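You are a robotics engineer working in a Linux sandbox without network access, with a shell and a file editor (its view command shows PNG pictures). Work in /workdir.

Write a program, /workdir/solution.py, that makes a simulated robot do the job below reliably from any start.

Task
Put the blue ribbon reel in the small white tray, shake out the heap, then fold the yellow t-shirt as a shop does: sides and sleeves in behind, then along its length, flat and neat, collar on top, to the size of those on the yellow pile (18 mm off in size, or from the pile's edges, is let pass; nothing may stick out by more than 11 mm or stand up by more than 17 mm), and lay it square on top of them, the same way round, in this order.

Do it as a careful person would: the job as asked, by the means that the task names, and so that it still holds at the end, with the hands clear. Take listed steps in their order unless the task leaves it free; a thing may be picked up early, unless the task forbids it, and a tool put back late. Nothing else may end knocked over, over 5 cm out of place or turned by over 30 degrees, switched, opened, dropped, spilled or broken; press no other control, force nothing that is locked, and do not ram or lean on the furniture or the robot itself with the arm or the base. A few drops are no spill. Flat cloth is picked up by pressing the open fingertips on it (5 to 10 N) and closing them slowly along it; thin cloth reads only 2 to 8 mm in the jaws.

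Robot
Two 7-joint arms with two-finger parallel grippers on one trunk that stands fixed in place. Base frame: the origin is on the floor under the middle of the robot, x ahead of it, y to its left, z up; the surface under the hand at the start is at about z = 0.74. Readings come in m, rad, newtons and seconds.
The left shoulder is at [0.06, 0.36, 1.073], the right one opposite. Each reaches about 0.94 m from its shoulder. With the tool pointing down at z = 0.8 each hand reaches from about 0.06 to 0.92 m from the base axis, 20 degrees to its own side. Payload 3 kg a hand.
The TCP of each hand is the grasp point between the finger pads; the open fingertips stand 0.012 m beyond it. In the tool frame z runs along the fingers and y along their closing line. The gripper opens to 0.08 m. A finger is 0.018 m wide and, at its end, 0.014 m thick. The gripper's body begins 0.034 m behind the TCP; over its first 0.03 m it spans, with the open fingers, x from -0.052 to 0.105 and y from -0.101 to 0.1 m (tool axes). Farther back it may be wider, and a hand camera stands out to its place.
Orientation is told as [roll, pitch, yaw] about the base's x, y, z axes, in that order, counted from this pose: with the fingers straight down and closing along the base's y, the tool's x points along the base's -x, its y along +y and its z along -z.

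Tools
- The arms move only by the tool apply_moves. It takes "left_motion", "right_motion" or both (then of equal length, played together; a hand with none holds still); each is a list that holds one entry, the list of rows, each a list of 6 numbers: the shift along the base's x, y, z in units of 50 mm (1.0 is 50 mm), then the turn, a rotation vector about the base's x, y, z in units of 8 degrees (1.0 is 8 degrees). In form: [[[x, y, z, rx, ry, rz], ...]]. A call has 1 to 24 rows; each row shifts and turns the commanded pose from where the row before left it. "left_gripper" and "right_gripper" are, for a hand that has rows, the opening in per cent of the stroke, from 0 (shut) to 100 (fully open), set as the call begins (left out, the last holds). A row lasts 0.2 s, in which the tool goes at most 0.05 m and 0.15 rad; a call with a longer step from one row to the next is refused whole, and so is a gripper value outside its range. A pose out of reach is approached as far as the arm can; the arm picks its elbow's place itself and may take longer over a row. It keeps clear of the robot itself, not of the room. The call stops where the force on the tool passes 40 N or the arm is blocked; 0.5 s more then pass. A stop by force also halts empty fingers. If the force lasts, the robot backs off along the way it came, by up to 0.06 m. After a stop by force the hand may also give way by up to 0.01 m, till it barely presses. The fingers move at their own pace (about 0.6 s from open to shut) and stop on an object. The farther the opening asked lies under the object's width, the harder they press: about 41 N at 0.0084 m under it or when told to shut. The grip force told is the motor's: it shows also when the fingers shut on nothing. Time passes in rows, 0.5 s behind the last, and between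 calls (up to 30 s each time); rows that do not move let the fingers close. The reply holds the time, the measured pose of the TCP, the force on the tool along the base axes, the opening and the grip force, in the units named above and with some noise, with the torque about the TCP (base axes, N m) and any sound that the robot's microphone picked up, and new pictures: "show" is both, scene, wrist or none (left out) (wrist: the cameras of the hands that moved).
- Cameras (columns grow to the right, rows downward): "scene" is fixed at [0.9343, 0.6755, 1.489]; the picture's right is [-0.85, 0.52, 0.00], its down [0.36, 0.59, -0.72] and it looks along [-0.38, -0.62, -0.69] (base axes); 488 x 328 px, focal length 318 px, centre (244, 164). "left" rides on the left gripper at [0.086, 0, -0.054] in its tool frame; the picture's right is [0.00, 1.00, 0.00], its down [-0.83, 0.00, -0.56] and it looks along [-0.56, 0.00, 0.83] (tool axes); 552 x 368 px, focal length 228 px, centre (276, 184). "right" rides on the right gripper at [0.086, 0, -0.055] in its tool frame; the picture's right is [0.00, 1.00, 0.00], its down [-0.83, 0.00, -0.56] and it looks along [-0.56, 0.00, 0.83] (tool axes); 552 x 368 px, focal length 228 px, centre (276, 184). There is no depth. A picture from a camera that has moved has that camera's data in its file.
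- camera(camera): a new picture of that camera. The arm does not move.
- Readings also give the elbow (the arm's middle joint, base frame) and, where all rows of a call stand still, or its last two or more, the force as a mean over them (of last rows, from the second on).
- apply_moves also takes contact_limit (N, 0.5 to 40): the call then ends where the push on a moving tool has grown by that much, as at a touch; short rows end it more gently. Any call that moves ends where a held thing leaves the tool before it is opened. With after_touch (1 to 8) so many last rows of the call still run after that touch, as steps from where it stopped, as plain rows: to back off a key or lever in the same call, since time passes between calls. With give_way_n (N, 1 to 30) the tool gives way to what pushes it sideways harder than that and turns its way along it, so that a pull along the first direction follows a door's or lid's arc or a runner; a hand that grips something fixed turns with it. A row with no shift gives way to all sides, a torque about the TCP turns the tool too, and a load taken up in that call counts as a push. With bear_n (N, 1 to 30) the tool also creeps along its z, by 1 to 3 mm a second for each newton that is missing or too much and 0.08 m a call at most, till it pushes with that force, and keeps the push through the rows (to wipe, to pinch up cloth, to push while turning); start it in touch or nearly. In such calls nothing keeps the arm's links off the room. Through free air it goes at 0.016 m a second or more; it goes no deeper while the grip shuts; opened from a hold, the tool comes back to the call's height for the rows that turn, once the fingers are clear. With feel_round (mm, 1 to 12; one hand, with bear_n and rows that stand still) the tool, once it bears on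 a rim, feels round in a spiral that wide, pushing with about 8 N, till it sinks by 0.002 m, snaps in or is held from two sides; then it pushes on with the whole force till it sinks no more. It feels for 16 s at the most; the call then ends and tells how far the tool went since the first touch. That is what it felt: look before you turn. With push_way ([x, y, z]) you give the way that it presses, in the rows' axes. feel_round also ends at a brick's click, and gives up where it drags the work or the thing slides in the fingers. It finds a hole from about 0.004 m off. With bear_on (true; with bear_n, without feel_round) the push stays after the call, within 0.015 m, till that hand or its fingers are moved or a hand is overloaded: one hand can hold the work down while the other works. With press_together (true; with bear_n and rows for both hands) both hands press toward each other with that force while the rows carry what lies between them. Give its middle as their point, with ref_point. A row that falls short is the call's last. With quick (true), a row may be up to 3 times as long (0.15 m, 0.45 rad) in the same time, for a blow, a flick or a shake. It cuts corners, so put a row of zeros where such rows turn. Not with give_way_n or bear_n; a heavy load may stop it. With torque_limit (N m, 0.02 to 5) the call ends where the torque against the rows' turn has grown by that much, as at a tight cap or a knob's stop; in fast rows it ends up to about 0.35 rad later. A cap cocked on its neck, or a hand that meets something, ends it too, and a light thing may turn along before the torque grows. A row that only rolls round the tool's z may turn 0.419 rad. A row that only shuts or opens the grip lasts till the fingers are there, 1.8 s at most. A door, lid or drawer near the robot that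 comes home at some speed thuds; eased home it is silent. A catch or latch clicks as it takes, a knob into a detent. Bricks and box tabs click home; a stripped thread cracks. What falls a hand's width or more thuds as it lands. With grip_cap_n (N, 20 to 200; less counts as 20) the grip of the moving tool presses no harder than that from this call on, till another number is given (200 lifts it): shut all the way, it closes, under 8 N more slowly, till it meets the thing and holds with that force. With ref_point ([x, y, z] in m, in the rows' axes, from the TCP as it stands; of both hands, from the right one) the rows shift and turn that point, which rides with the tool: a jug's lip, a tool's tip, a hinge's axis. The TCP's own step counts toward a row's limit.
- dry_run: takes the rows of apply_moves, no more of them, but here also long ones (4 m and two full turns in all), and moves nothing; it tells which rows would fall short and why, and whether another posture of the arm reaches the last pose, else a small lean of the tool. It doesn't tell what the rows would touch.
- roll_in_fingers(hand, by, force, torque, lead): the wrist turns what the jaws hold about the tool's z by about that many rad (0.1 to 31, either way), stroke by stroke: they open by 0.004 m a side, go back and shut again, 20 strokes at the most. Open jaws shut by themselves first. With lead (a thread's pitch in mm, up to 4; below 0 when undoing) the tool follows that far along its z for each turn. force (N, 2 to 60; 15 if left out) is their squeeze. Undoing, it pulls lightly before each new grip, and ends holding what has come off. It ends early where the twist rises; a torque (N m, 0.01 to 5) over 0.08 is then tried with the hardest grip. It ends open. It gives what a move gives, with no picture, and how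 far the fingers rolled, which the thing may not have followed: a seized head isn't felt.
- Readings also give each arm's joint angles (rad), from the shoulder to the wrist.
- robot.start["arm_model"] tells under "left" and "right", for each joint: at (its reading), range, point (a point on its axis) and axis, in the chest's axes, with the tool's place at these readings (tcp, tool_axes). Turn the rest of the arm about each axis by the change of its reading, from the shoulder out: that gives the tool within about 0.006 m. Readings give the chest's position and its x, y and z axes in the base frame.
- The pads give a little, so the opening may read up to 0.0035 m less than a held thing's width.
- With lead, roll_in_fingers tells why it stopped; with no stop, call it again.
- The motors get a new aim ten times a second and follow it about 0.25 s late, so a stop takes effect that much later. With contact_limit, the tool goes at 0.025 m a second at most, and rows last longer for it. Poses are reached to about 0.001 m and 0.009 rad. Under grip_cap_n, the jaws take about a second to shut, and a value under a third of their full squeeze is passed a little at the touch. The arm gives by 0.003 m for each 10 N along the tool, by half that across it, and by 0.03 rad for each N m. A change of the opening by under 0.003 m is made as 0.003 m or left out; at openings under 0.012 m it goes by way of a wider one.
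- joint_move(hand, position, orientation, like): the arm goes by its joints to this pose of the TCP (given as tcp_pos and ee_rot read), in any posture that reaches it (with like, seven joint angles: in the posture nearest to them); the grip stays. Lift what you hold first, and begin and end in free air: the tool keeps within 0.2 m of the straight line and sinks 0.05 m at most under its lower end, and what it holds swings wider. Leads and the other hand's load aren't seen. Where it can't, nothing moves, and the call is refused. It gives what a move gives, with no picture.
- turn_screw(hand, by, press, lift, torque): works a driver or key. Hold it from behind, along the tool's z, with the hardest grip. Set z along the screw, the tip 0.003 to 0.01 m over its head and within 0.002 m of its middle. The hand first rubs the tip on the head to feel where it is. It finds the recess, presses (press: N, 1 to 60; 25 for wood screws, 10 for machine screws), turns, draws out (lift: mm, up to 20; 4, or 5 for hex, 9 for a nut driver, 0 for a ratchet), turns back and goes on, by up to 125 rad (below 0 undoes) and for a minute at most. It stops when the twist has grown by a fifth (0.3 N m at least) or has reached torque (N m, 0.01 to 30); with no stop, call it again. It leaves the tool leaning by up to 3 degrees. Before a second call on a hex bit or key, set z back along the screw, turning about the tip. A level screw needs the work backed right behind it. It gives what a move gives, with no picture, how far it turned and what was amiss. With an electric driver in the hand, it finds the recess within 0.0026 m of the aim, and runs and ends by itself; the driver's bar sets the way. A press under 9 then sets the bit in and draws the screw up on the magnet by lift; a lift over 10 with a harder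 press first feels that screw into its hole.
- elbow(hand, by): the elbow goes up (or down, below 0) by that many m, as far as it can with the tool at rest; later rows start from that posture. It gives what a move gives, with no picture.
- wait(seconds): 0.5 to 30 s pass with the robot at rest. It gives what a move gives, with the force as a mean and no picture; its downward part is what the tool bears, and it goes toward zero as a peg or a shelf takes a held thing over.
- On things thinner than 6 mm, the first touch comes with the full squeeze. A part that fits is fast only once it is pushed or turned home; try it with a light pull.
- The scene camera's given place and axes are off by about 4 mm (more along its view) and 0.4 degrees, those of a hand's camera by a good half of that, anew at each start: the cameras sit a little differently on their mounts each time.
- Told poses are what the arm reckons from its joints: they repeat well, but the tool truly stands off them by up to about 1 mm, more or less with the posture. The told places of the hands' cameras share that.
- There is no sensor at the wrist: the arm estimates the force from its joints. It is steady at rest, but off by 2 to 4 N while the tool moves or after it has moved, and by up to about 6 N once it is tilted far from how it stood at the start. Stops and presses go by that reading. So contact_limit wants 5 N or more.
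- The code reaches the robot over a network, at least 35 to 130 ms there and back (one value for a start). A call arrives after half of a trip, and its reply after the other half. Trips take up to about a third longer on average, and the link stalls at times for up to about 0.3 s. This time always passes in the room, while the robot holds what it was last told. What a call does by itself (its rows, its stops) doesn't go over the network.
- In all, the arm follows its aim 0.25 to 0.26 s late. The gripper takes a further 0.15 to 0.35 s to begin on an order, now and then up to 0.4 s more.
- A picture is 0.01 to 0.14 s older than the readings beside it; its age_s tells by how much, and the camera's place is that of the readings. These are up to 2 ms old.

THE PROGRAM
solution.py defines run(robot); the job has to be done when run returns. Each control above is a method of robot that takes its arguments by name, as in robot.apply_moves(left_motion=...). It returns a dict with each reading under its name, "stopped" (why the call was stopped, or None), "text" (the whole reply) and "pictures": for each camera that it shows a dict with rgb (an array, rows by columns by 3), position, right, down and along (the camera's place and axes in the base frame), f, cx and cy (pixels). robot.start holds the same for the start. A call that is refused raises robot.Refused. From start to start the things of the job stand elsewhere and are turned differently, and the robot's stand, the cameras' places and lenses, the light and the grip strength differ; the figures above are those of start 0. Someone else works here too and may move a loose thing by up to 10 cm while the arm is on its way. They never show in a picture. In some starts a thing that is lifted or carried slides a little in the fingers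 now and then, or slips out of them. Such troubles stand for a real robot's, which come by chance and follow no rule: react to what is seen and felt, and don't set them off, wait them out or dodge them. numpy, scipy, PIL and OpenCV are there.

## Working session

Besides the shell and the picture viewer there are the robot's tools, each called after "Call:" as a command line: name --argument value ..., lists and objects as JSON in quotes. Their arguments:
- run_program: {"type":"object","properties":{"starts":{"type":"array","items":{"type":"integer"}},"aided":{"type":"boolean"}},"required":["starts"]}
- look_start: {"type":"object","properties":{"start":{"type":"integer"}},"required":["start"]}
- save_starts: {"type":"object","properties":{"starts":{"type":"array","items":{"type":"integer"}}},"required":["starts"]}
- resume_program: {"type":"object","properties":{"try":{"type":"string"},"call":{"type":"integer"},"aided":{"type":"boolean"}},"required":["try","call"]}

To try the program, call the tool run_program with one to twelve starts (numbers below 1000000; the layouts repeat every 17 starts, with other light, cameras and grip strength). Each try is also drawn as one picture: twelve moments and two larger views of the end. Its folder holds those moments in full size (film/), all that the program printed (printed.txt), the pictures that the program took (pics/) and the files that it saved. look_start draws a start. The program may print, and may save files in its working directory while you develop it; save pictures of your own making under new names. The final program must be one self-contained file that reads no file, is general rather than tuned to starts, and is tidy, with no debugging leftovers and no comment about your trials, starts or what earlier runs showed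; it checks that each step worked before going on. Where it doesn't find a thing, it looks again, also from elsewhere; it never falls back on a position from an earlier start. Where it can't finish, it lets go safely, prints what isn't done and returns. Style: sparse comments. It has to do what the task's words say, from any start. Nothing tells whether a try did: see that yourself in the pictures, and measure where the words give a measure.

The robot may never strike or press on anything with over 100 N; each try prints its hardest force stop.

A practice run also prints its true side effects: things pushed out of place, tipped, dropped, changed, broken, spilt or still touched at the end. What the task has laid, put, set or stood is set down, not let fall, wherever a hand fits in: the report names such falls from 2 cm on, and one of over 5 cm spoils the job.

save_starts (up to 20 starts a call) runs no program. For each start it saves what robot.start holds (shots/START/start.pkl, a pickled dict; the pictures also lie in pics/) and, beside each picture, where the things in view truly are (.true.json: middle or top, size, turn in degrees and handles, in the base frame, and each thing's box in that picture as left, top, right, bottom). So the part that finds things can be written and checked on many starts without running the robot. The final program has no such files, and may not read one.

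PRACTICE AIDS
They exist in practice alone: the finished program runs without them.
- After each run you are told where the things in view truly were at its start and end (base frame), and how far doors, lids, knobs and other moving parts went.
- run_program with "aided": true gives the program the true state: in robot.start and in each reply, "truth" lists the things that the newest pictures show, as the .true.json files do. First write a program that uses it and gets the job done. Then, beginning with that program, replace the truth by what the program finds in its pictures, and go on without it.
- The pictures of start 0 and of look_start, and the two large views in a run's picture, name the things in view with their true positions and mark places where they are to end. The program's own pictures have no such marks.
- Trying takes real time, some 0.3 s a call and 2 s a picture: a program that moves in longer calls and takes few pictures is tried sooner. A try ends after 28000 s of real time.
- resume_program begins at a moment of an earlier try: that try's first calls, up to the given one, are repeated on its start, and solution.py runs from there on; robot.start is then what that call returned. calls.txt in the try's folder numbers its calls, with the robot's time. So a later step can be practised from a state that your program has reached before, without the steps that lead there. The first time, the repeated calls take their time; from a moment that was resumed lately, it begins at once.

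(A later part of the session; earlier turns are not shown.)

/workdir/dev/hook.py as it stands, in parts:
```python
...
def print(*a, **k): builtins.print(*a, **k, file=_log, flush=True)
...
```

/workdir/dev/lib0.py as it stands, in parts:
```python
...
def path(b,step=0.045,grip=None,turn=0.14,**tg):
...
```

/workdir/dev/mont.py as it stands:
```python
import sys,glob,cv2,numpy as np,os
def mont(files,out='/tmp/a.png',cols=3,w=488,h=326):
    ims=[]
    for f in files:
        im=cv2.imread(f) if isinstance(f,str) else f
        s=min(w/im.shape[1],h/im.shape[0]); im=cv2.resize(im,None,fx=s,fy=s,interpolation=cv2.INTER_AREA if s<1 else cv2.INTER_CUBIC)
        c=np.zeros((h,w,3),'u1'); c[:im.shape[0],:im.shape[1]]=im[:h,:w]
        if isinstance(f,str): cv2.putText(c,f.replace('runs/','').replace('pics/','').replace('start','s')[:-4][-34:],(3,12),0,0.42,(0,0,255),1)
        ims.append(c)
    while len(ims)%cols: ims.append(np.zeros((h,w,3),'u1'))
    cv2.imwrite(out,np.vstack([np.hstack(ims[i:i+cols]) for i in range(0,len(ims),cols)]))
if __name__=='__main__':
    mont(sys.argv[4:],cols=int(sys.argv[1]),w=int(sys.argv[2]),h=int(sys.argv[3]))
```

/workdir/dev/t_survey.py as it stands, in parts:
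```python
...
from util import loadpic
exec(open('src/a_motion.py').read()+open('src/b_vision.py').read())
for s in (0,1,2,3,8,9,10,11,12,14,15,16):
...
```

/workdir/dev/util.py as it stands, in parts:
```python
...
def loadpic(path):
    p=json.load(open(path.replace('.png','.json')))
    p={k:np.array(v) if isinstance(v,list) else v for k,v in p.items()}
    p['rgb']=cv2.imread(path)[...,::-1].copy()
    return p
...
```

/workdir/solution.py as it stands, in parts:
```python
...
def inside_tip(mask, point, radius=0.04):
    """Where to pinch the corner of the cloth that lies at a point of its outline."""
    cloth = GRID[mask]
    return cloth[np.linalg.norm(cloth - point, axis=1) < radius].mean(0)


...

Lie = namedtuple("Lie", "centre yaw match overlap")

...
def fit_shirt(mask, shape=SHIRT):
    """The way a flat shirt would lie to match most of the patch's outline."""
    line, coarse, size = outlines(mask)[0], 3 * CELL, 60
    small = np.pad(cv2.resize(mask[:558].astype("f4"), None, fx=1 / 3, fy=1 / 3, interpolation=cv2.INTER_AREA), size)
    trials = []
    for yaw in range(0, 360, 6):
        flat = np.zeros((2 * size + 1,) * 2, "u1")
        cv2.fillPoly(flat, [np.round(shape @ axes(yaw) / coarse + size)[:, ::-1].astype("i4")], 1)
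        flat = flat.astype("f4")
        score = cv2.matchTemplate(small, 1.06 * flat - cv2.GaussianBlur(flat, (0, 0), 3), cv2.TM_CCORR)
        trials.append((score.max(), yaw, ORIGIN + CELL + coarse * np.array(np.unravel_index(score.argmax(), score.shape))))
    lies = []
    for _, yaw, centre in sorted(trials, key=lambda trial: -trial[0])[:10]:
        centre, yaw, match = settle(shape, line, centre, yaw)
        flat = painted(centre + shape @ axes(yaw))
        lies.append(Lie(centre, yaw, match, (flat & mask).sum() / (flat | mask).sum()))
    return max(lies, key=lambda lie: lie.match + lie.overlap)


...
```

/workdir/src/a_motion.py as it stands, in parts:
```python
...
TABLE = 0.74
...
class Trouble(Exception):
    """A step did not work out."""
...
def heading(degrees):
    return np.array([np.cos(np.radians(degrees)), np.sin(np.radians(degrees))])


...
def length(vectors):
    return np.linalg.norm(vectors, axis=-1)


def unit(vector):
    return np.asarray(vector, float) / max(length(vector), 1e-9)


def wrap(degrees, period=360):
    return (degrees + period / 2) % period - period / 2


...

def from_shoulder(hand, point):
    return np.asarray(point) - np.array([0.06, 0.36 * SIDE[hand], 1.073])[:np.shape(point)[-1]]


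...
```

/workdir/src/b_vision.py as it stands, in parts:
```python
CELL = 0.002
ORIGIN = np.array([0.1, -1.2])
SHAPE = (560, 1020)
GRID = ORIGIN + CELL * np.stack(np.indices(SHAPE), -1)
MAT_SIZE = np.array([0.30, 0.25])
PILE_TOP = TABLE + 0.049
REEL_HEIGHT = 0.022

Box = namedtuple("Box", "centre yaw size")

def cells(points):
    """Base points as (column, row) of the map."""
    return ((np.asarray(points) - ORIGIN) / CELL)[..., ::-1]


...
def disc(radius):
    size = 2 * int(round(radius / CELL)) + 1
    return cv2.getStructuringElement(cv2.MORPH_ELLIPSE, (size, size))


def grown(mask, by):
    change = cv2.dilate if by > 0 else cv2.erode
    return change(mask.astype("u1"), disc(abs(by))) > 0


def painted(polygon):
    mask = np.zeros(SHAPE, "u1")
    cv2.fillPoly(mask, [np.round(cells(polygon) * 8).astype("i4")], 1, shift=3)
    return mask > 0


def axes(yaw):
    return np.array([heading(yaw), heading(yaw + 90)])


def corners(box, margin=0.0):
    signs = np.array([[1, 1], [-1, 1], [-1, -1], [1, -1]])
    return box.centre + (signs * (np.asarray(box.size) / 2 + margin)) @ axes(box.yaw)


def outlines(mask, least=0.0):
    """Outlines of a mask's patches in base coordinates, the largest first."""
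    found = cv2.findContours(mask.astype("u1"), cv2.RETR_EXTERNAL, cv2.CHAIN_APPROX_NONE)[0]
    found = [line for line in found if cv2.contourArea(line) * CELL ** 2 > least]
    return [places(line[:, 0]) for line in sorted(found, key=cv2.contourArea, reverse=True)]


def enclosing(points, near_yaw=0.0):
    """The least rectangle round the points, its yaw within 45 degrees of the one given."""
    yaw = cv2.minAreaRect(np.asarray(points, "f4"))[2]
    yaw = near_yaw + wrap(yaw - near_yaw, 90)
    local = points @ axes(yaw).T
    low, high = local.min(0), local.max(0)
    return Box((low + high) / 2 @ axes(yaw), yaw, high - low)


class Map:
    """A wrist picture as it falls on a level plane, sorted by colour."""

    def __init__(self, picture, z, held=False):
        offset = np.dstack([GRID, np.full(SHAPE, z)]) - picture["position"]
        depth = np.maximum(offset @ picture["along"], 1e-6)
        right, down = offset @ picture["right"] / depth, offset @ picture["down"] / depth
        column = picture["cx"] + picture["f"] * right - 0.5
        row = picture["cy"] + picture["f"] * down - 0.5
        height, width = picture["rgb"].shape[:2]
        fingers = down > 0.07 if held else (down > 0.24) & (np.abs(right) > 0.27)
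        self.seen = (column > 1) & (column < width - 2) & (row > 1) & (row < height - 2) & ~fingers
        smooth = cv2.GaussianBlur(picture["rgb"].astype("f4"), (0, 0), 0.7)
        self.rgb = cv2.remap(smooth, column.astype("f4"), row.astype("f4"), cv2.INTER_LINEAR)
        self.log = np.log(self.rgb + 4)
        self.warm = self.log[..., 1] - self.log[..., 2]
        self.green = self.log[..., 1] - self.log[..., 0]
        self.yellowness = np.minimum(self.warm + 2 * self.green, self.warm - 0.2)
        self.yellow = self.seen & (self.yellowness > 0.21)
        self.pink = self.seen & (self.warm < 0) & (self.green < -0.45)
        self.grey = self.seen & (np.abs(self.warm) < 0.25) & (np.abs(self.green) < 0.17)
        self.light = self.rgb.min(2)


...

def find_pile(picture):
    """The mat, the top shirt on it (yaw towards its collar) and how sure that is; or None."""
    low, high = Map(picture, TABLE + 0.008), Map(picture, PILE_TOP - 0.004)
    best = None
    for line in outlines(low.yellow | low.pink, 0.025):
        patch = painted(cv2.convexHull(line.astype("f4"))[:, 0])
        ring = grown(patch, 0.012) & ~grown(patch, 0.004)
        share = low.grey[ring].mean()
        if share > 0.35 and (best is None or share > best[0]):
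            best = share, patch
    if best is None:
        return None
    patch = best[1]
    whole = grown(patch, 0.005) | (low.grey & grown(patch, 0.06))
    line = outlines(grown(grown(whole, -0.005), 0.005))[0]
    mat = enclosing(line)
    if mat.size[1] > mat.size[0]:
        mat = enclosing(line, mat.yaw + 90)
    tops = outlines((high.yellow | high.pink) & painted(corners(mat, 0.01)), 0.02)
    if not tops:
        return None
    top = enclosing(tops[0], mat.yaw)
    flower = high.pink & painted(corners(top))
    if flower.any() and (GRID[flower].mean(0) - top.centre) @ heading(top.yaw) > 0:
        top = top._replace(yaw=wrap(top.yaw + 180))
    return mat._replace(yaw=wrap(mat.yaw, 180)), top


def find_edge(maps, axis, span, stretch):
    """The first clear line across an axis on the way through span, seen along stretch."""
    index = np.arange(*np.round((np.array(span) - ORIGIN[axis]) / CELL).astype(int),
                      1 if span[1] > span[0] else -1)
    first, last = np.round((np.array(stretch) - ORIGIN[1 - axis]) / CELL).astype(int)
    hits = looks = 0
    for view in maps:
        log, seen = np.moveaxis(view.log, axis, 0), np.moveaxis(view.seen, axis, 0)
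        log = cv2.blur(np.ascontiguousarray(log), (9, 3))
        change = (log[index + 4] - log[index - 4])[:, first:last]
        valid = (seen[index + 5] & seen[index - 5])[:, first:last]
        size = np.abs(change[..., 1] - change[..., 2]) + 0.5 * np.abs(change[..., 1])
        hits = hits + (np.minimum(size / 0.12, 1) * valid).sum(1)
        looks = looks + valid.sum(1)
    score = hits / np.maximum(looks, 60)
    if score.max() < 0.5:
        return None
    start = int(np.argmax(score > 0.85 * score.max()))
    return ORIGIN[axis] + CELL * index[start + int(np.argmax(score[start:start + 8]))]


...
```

```bash
cd /workdir; python3 - <<'E'
s=open('src/b_vision.py').read()
a=s.index('def find_pile'); b=s.index('def find_edge')
new='''def find_pile(picture):
    """The mat, the top shirt on it (both with their yaw towards its collar) and how sure that is; or None."""
    low, high = Map(picture, TABLE + 0.008), Map(picture, PILE_TOP - 0.004)
    found = []
    for line in outlines(low.yellow | low.pink, 0.025):
        patch = painted(cv2.convexHull(line.astype("f4"))[:, 0])
        tops = outlines((high.yellow | high.pink) & grown(patch, 0.03), 0.02)
        if not tops or low.grey[grown(patch, 0.012) & ~grown(patch, 0.004)].mean() < 0.25:
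            continue
        top = enclosing(tops[0])
        whole = grown(patch, 0.005) | (low.grey & grown(patch, 0.06))
        rim = outlines(grown(grown(whole, -0.005), 0.005))[0]
        shape = corners(Box(np.zeros(2), 0, MAT_SIZE))
        centre, yaw, match = max((settle(along(shape, 0.006), rim, top.centre, top.yaw + turn) for turn in (0, 90)),
                                 key=lambda fit: fit[2])
        flower = high.pink & painted(corners(top))
        if flower.sum() > 100 and match > 0.5:
            if (GRID[flower].mean(0) - top.centre) @ heading(yaw) > 0:
                yaw = wrap(yaw + 180)
            found.append((Box(centre, yaw, MAT_SIZE), bounds(tops[0], yaw), match))
    return max(found, key=lambda pile: pile[2], default=None)


'''
s=s[:a]+new+s[b:]
a=s.index('def enclosing'); b=s.index('class Map')
new='''def bounds(points, yaw):
    local = points @ axes(yaw).T
    low, high = local.min(0), local.max(0)
    return Box((low + high) / 2 @ axes(yaw), yaw, high - low)


def enclosing(points, near_yaw=0.0):
    """The least rectangle round the points, its yaw within 45 degrees of the one given."""
    yaw = cv2.minAreaRect(np.asarray(points, "f4"))[2]
    return bounds(points, near_yaw + wrap(yaw - near_yaw, 90))


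def local(frame, points):
    return (np.asarray(points) - frame.centre) @ axes(frame.yaw).T


def placed(frame, points):
    return frame.centre + np.asarray(points) @ axes(frame.yaw)


def distance_to(box, points):
    return length(np.maximum(np.abs(local(box, points)) - box.size / 2, 0))


def along(polygon, step):
    """Evenly spaced points round a polygon and its outward normals there."""
    closed = np.vstack([polygon, polygon[:1]])
    run = np.r_[0, np.cumsum(length(np.diff(closed, axis=0)))]
    points = np.column_stack([np.interp(np.arange(0, run[-1], step), run, closed[:, k]) for k in (0, 1)])
    reach = max(1, int(round(0.008 / step)))
    tangents = np.roll(points, -reach, 0) - np.roll(points, reach, 0)
    normals = tangents[:, ::-1] * [1, -1] / np.maximum(length(tangents), 1e-9)[:, None]
    return points, normals * np.sign(np.sum(normals * (points - points.mean(0))))


def settle(edge, line, centre, yaw):
    """Draw a shape's edge (points, normals) onto a seen outline; also tells how much of it then matches."""
    seen, normals = along(line, 0.003)
    tree = cKDTree(np.hstack([seen, 0.025 * normals]))
    for limit in (0.03, 0.03, 0.025, 0.02, 0.02, 0.015, 0.015, 0.012, 0.012):
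        points, outward = centre + edge[0] @ axes(yaw), edge[1] @ axes(yaw)
        distance, index = tree.query(np.hstack([points, 0.025 * outward]))
        weight = np.clip(1 - (distance / limit) ** 2, 0, 1)
        pivot = points.mean(0)
        arm = points - pivot
        slopes = np.column_stack([outward, arm[:, 0] * outward[:, 1] - arm[:, 1] * outward[:, 0]])
        errors = np.sum((seen[index] - points) * outward, axis=1)
        normal = (slopes.T * weight) @ slopes + np.diag([0.5, 0.5, 0.005])
        change = np.linalg.solve(normal, (slopes.T * weight) @ errors)
        turn = np.degrees(change[2])
        centre, yaw = pivot + change[:2] + (centre - pivot) @ axes(turn), yaw + turn
    return centre, wrap(yaw), np.mean(distance < 0.015)


'''
s=s[:a]+new+s[b:]
s=s.replace('''def corners(box, margin=0.0):
    signs = np.array([[1, 1], [-1, 1], [-1, -1], [1, -1]])
    return box.centre + (signs * (np.asarray(box.size) / 2 + margin)) @ axes(box.yaw)''','''def corners(box, margin=0.0):
    return placed(box, CORNERS * (box.size / 2 + margin))''')
s=s.replace('''REEL_HEIGHT = 0.022
''','''REEL_HEIGHT = 0.022
CORNERS = np.array([[1, 1], [-1, 1], [-1, -1], [1, -1]])
''')
open('src/b_vision.py','w').write(s)
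E
cat > src/c_cloth.py <<'E'


# Half the outline of the flat shirt: from its middle towards the collar, and sideways.
HALF_SHIRT = np.array([[0.225, 0.0], [0.2375, 0.055], [0.196, 0.155], [0.108, 0.263], [0.035, 0.21],
                       [0.05, 0.173], [-0.2375, 0.168], [-0.2375, 0.0]])
SHIRT = np.vstack([HALF_SHIRT, HALF_SHIRT[-2:0:-1] * [1, -1]])
FOLD = 0.099
STRIP_WIDTH = 0.205
# Places to hold it by: where they lie on the outline, and which way is outwards there.
MARKS = {"shoulder": ([0.219, FOLD], [1, 0]), "hem": ([-0.2375, FOLD], [-1, 0]),
         "corner": ([-0.2375, 0.168], [-1, 1]), "cuff": ([0.108, 0.263], [0.1, 1])}
INSET = 0.018

Lie = namedtuple("Lie", "centre yaw match overlap")
Grasp = namedtuple("Grasp", "own spot doubt")


def area(mask):
    return mask.sum() * CELL ** 2


def covered(mask, points):
    columns, rows = np.round(cells(points)).astype(int).T
    return mask[np.clip(rows, 0, SHAPE[0] - 1), np.clip(columns, 0, SHAPE[1] - 1)]


def sharpness(mask, points):
    """How little cloth lies round each of the points."""
    kernel = disc(0.05).astype("f4")
    return 1 - covered(cv2.filter2D(mask.astype("f4"), -1, kernel / kernel.sum()), points)


def inside_tip(mask, point):
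    """Where to pinch the corner of the cloth that lies at a point of its outline."""
    cloth = GRID[mask]
    return point + 0.023 * unit(cloth[length(cloth - point) < 0.04].mean(0) - point)


def inside_edge(mask, point, outward):
    """Where to pinch the edge of the cloth that lies about at a point."""
    probes = point + np.outer(np.arange(-0.08, 0.08, 0.001), outward)
    probes = probes[covered(mask, probes)]
    return probes[-1] - INSET * outward if len(probes) else point


def farthest(line, direction):
    return line[np.argmax(line @ unit(direction))]


def folded(side):
    """Outline of the shirt with one side folded away."""
    shape = SHIRT.copy()
    shape[:, 1] = side * np.minimum(side * shape[:, 1], FOLD + 0.005)
    return shape


def settled_lie(mask, shape, centre, yaw):
    centre, yaw, match = settle(along(shape, 0.006), outlines(mask)[0], centre, yaw)
    flat = painted(centre + shape @ axes(yaw))
    return Lie(centre, yaw, match, (flat & mask).sum() / (flat | mask).sum())


def fit_shirt(mask, shape=SHIRT):
    """The way a flat shirt would lie to match most of the patch's outline."""
    coarse, size = 3 * CELL, 60
    small = cv2.resize(mask[:558].astype("f4"), None, fx=1 / 3, fy=1 / 3, interpolation=cv2.INTER_AREA)
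    trials = []
    for yaw in range(0, 360, 6):
        flat = np.zeros((2 * size + 1,) * 2, "u1")
        cv2.fillPoly(flat, [np.round(shape @ axes(yaw) / coarse + size)[:, ::-1].astype("i4")], 1)
        flat = flat.astype("f4")
        pattern = 1.06 * flat - cv2.GaussianBlur(flat, (0, 0), 3)
        score = cv2.matchTemplate(np.pad(small, size), pattern, cv2.TM_CCORR)
        place = np.array(np.unravel_index(score.argmax(), score.shape))
        trials.append((score.max(), ORIGIN + CELL + coarse * place, yaw))
    trials.sort(key=lambda trial: -trial[0])
    lies = [settled_lie(mask, shape, centre, yaw) for _, centre, yaw in trials[:12]]
    return max(lies, key=lambda lie: lie.match + lie.overlap)


def find_grasp(mask, lie, mark, side):
    """Where to pinch a mark of the shirt, going by the outline round about it."""
    point, outward = np.array(MARKS[mark]) * [1, side]
    line = outlines(mask)[0]
    points, normals = along(SHIRT, 0.004)
    close = length(points - point) < (0.15 if mark == "shoulder" else 0.11)
    near = Box(*settle((points[close], normals[close]), line, lie.centre, lie.yaw))
    guess, way = placed(near, point), unit(outward) @ axes(near.yaw)
    if mark in ("shoulder", "hem"):
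        spot = inside_edge(mask, guess, way)
    else:
        spot = inside_tip(mask, line[np.argmax(line @ way - 0.5 * length(line - guess))])
    own = point - INSET * unit(outward)
    return Grasp(own, spot, 1 - near.size + 5 * length(spot - placed(near, own)))


def edge_line(mask, frame, side, stretch=(-0.2, 0.17)):
    """Slope and offset, within a frame, of the cloth's edge on one side, and how far it strays from straight."""
    points = local(frame, outlines(mask)[0])
    points = points[(points[:, 1] * side > 0.04) & (points[:, 0] > stretch[0]) & (points[:, 0] < stretch[1])]
    if len(points) < 20:
        raise Trouble("an edge of the shirt was not found")
    fit = np.polyfit(*points.T, 1)
    return fit, np.abs(np.polyval(fit, points[:, 0]) - points[:, 1]).max()


def find_strip(mask, yaw):
    """The shirt with both sides folded in, and how far it is from a true rectangle."""
    line = outlines(mask)[0]
    box = enclosing(line, yaw)
    (upper, stray_up), (lower, stray_down) = (edge_line(mask, box, side) for side in (1, -1))
    slope, offset = (upper + lower) / 2
    taper, width = upper - lower
    strip = Box(placed(box, [0, offset]), box.yaw + np.degrees(slope), np.array([box.size[0], width]))
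    beyond = np.abs(local(strip, line)[:, 1]).max() - width / 2
    return strip, max(stray_up, stray_down, beyond, abs(taper) * box.size[0] / 2)
E
cat > /tmp/t.py <<'E'
exec(open('/workdir/dev/off.py').read())
import glob
for f in sorted(glob.glob('/workdir/runs/011*/pics/00[23]_*.png')+glob.glob('/workdir/runs/015*/pics/*.png')+glob.glob('/workdir/runs/013*/pics/*.png')):
    if 'scene' in f or '/000_' in f: continue
    p=loadpic(f)
    if p['position'][2]<1.05 or int(os.path.basename(f)[:3])>36: continue
    s=int(f.split('start')[1].split('/')[0]); T={}
    for g in glob.glob(f'/workdir/shots/{s%17}/pics/*.true.json'):
        j=json.load(open(g))
        for t in (j if isinstance(j,list) else j.get('things',j.get('truth',[]))): T.setdefault(t['name'],t)
    r=find_pile(p)
    if r is None: print(f[14:],None); continue
    m,t,q=r; tm=T['grey pile mat']; tp=T['folded yellow t-shirt']
    print(f[14:],np.round(p['position'],2),'mat',np.round((m.centre-tm['centre'][:2])*1000),round(wrap(m.yaw-tm['yaw']-90),1),'top',np.round((t.centre-tp['centre'][:2])*1000),np.round(t.size,3),round(q,2))
E
python3 /tmp/t.py
```

```text
011_start0/pics/002_left.png [0.38 0.28 1.29] mat [-1.  0.] -0.2 top [-8.  3.] [0.231 0.214] 1.0
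011_start0/pics/003_right.png [ 0.37 -0.28  1.29] mat [-5. -1.] -0.4 top [-10.  -8.] [0.227 0.213] 1.0
011_start1/pics/002_left.png [0.37 0.28 1.29] mat [ 1. -1.] 0.5 top [-4.  1.] [0.231 0.22 ] 0.99
011_start1/pics/003_right.png [ 0.38 -0.28  1.29] mat [-1. -2.] 0.5 top [-7. -8.] [0.233 0.21 ] 1.0
011_start10/pics/002_left.png [0.38 0.28 1.29] mat [1. 6.] 0.1 top [-8. 11.] [0.234 0.208] 0.97
011_start10/pics/003_right.png [ 0.37 -0.28  1.29] mat [ 2. -1.] -0.1 top [-5. -7.] [0.231 0.22 ] 0.94
011_start11/pics/002_left.png [0.37 0.28 1.29] mat [-2.  0.] 0.2 top [-9.  3.] [0.231 0.209] 1.0
011_start11/pics/003_right.png [ 0.38 -0.28  1.29] mat [-2.  5.] 0.4 top [-7. -0.] [0.23  0.222] 0.88
011_start12/pics/002_left.png [0.37 0.28 1.29] mat [1. 3.] -0.2 top [-5.  6.] [0.231 0.218] 1.0
011_start12/pics/003_right.png [ 0.38 -0.28  1.29] mat [-1.  3.] 0.3 top [-8. -5.] [0.241 0.216] 1.0
011_start14/pics/002_left.png [0.38 0.28 1.29] mat [2. 2.] 0.5 top [-4.  4.] [0.233 0.21 ] 1.0
011_start14/pics/003_right.png [ 0.37 -0.28  1.29] mat [-3. -0.] 0.4 top [-7. -6.] [0.23  0.221] 0.88
011_start15/pics/002_left.png [0.37 0.28 1.29] mat [-1.  2.] 0.6 top [-8. 13.] [0.23  0.228] 0.81
011_start15/pics/003_right.png [ 0.37 -0.28  1.29] mat [-0.  1.] 0.2 top [-6. -1.] [0.234 0.205] 1.0
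011_start16/pics/002_left.png [0.38 0.28 1.29] mat [1. 1.] 0.3 top [-6.  6.] [0.227 0.222] 0.88
011_start16/pics/003_right.png [ 0.38 -0.28  1.29] mat [ 4. -4.] 0.0 top [ -3. -10.] [0.237 0.205] 1.0
011_start2/pics/002_left.png [0.37 0.28 1.29] mat [ 2. -3.] 0.1 top [-2. -1.] [0.23  0.211] 1.0
011_start2/pics/003_right.png [ 0.38 -0.28  1.29] mat [-1. -2.] 0.2 top [-5. -8.] [0.231 0.222] 0.86
011_start3/pics/002_left.png [0.37 0.28 1.29] mat [-1.  1.] -0.1 top [-5.  9.] [0.231 0.235] 0.72
011_start3/pics/003_right.png [ 0.38 -0.28  1.29] mat [5. 1.] -0.3 top [ 0. -1.] [0.229 0.204] 1.0
011_start8/pics/002_left.png [0.38 0.28 1.29] mat [ 1. -2.] 0.0 top [-2. -2.] [0.23  0.208] 1.0
011_start8/pics/003_right.png [ 0.37 -0.28  1.29] mat [-6. -5.] 0.0 top [ -8. -12.] [0.229 0.228] 0.76
011_start9/pics/002_left.png [0.38 0.28 1.29] mat [ 1. -0.] -0.4 top [-3.  2.] [0.232 0.216] 1.0
011_start9/pics/003_right.png [ 0.37 -0.28  1.29] mat [ 0. -6.] -0.4 top [ -2. -13.] [0.229 0.216] 1.0
013_start0/pics/003_left.png [0.38 0.28 1.29] mat [-0.  0.] -0.1 top [-7.  3.] [0.23  0.213] 1.0
013_start0/pics/004_right.png [ 0.37 -0.28  1.29] mat [-5. -1.] -0.5 top [-10.  -8.] [0.227 0.213] 1.0
013_start0/pics/028_right.png [0.47 0.06 1.15] mat [-2.  1.] -0.1 top [-6. -0.] [0.227 0.204] 1.0
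013_start0/pics/031_left.png [0.39 0.35 1.29] mat [-1. -0.] 0.2 top [-8.  3.] [0.231 0.219] 1.0
013_start0/pics/032_right.png [ 0.39 -0.15  1.29] mat [-4. -1.] -0.3 top [-9. -3.] [0.229 0.207] 1.0
013_start10/pics/003_left.png [0.37 0.28 1.29] mat [1. 5.] 0.2 top [-9. 10.] [0.234 0.208] 0.97
013_start10/pics/004_right.png [ 0.37 -0.28  1.29] mat [ 2. -1.] -0.0 top [-5. -6.] [0.231 0.219] 0.96
013_start3/pics/003_left.png [0.37 0.28 1.29] mat [-1.  2.] -0.0 top [-5. 10.] [0.23  0.234] 0.72
013_start3/pics/004_right.png [ 0.37 -0.28  1.29] mat [5. 2.] -0.3 top [ 1. -1.] [0.229 0.204] 1.0
013_start3/pics/028_right.png [ 0.42 -0.2   1.15] mat [4. 2.] -0.4 top [1. 0.] [0.228 0.205] 0.95
013_start3/pics/031_left.png [0.38 0.35 1.29] mat [-1.  1.] -0.0 top [-2. 10.] [0.225 0.239] 0.64
013_start3/pics/032_right.png [ 0.37 -0.15  1.29] mat [4. 2.] -0.2 top [-0.  0.] [0.228 0.206] 1.0
013_start9/pics/003_left.png [0.38 0.28 1.29] mat [ 1. -0.] -0.5 top [-3.  2.] [0.232 0.215] 1.0
013_start9/pics/004_right.png [ 0.38 -0.28  1.29] mat [ 0. -6.] -0.5 top [ -3. -14.] [0.227 0.217] 0.99
013_start9/pics/029_right.png [0.41 0.1  1.15] mat [ 2. -2.] -0.2 top [-2. -3.] [0.228 0.204] 1.0
013_start9/pics/031_left.png [0.38 0.35 1.29] mat [ 1. -2.] -0.3 top [-3.  2.] [0.232 0.218] 1.0
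013_start9/pics/032_right.png [ 0.37 -0.15  1.29] mat [ 1. -4.] -0.2 top [-2. -8.] [0.228 0.21 ] 1.0
015_start10/pics/003_left.png [0.37 0.28 1.29] mat [1. 5.] 0.2 top [-9. 10.] [0.234 0.207] 0.98
015_start10/pics/004_right.png [ 0.37 -0.28  1.29] mat [ 2. -1.] -0.1 top [-5. -6.] [0.231 0.219] 0.96
015_start10/pics/028_right.png [0.57 0.03 1.15] mat [2. 0.] 0.0 top [-1. -0.] [0.231 0.206] 0.94
015_start10/pics/030_left.png [0.44 0.35 1.29] mat [1. 4.] -0.1 top [-6. 13.] [0.234 0.214] 1.0
015_start10/pics/031_right.png [ 0.45 -0.15  1.29] mat [ 2. -0.] 0.1 top [-3. -2.] [0.233 0.21 ] 1.0
015_start16/pics/003_left.png [0.37 0.28 1.29] mat [1. 2.] 0.3 top [-5.  6.] [0.227 0.221] 0.86
015_start16/pics/004_right.png [ 0.37 -0.28  1.29] mat [ 4. -4.] -0.0 top [ -3. -10.] [0.237 0.205] 1.0
015_start16/pics/027_right.png [ 0.55 -0.01  1.15] mat [ 4. -2.] -0.0 top [ 1. -3.] [0.231 0.207] 0.93
015_start16/pics/030_left.png [0.45 0.35 1.29] mat [1. 1.] 0.3 top [-5.  8.] [0.228 0.223] 0.85
015_start16/pics/031_right.png [ 0.45 -0.15  1.29] mat [ 4. -3.] 0.0 top [-0. -7.] [0.234 0.207] 1.0
015_start3/pics/003_left.png [0.37 0.28 1.29] mat [-1.  1.] -0.1 top [-5.  8.] [0.231 0.235] 0.72
015_start3/pics/004_right.png [ 0.37 -0.28  1.29] mat [5. 1.] -0.2 top [ 1. -1.] [0.229 0.204] 1.0
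015_start3/pics/027_right.png [ 0.42 -0.2   1.15] mat [4. 2.] -0.4 top [ 1. -0.] [0.228 0.205] 0.94
015_start3/pics/030_left.png [0.38 0.35 1.29] mat [-1.  1.] -0.1 top [-2. 11.] [0.226 0.238] 0.64
015_start3/pics/031_right.png [ 0.38 -0.15  1.29] mat [4. 2.] -0.3 top [-0.  1.] [0.228 0.206] 1.0
015_start9/pics/003_left.png [0.38 0.28 1.29] mat [ 1. -0.] -0.5 top [-3.  2.] [0.232 0.215] 1.0
015_start9/pics/004_right.png [ 0.38 -0.28  1.29] mat [ 0. -6.] -0.5 top [ -3. -14.] [0.227 0.217] 0.99
015_start9/pics/032_right.png [0.41 0.1  1.15] mat [ 1. -2.] -0.2 top [-2. -2.] [0.228 0.204] 1.0
015_start9/pics/034_left.png [0.38 0.35 1.29] mat [ 0. -2.] -0.4 top [-3.  2.] [0.232 0.218] 1.0
015_start9/pics/035_right.png [ 0.37 -0.15  1.29] mat [ 1. -4.] -0.2 top [-2. -9.] [0.229 0.209] 1.0
```

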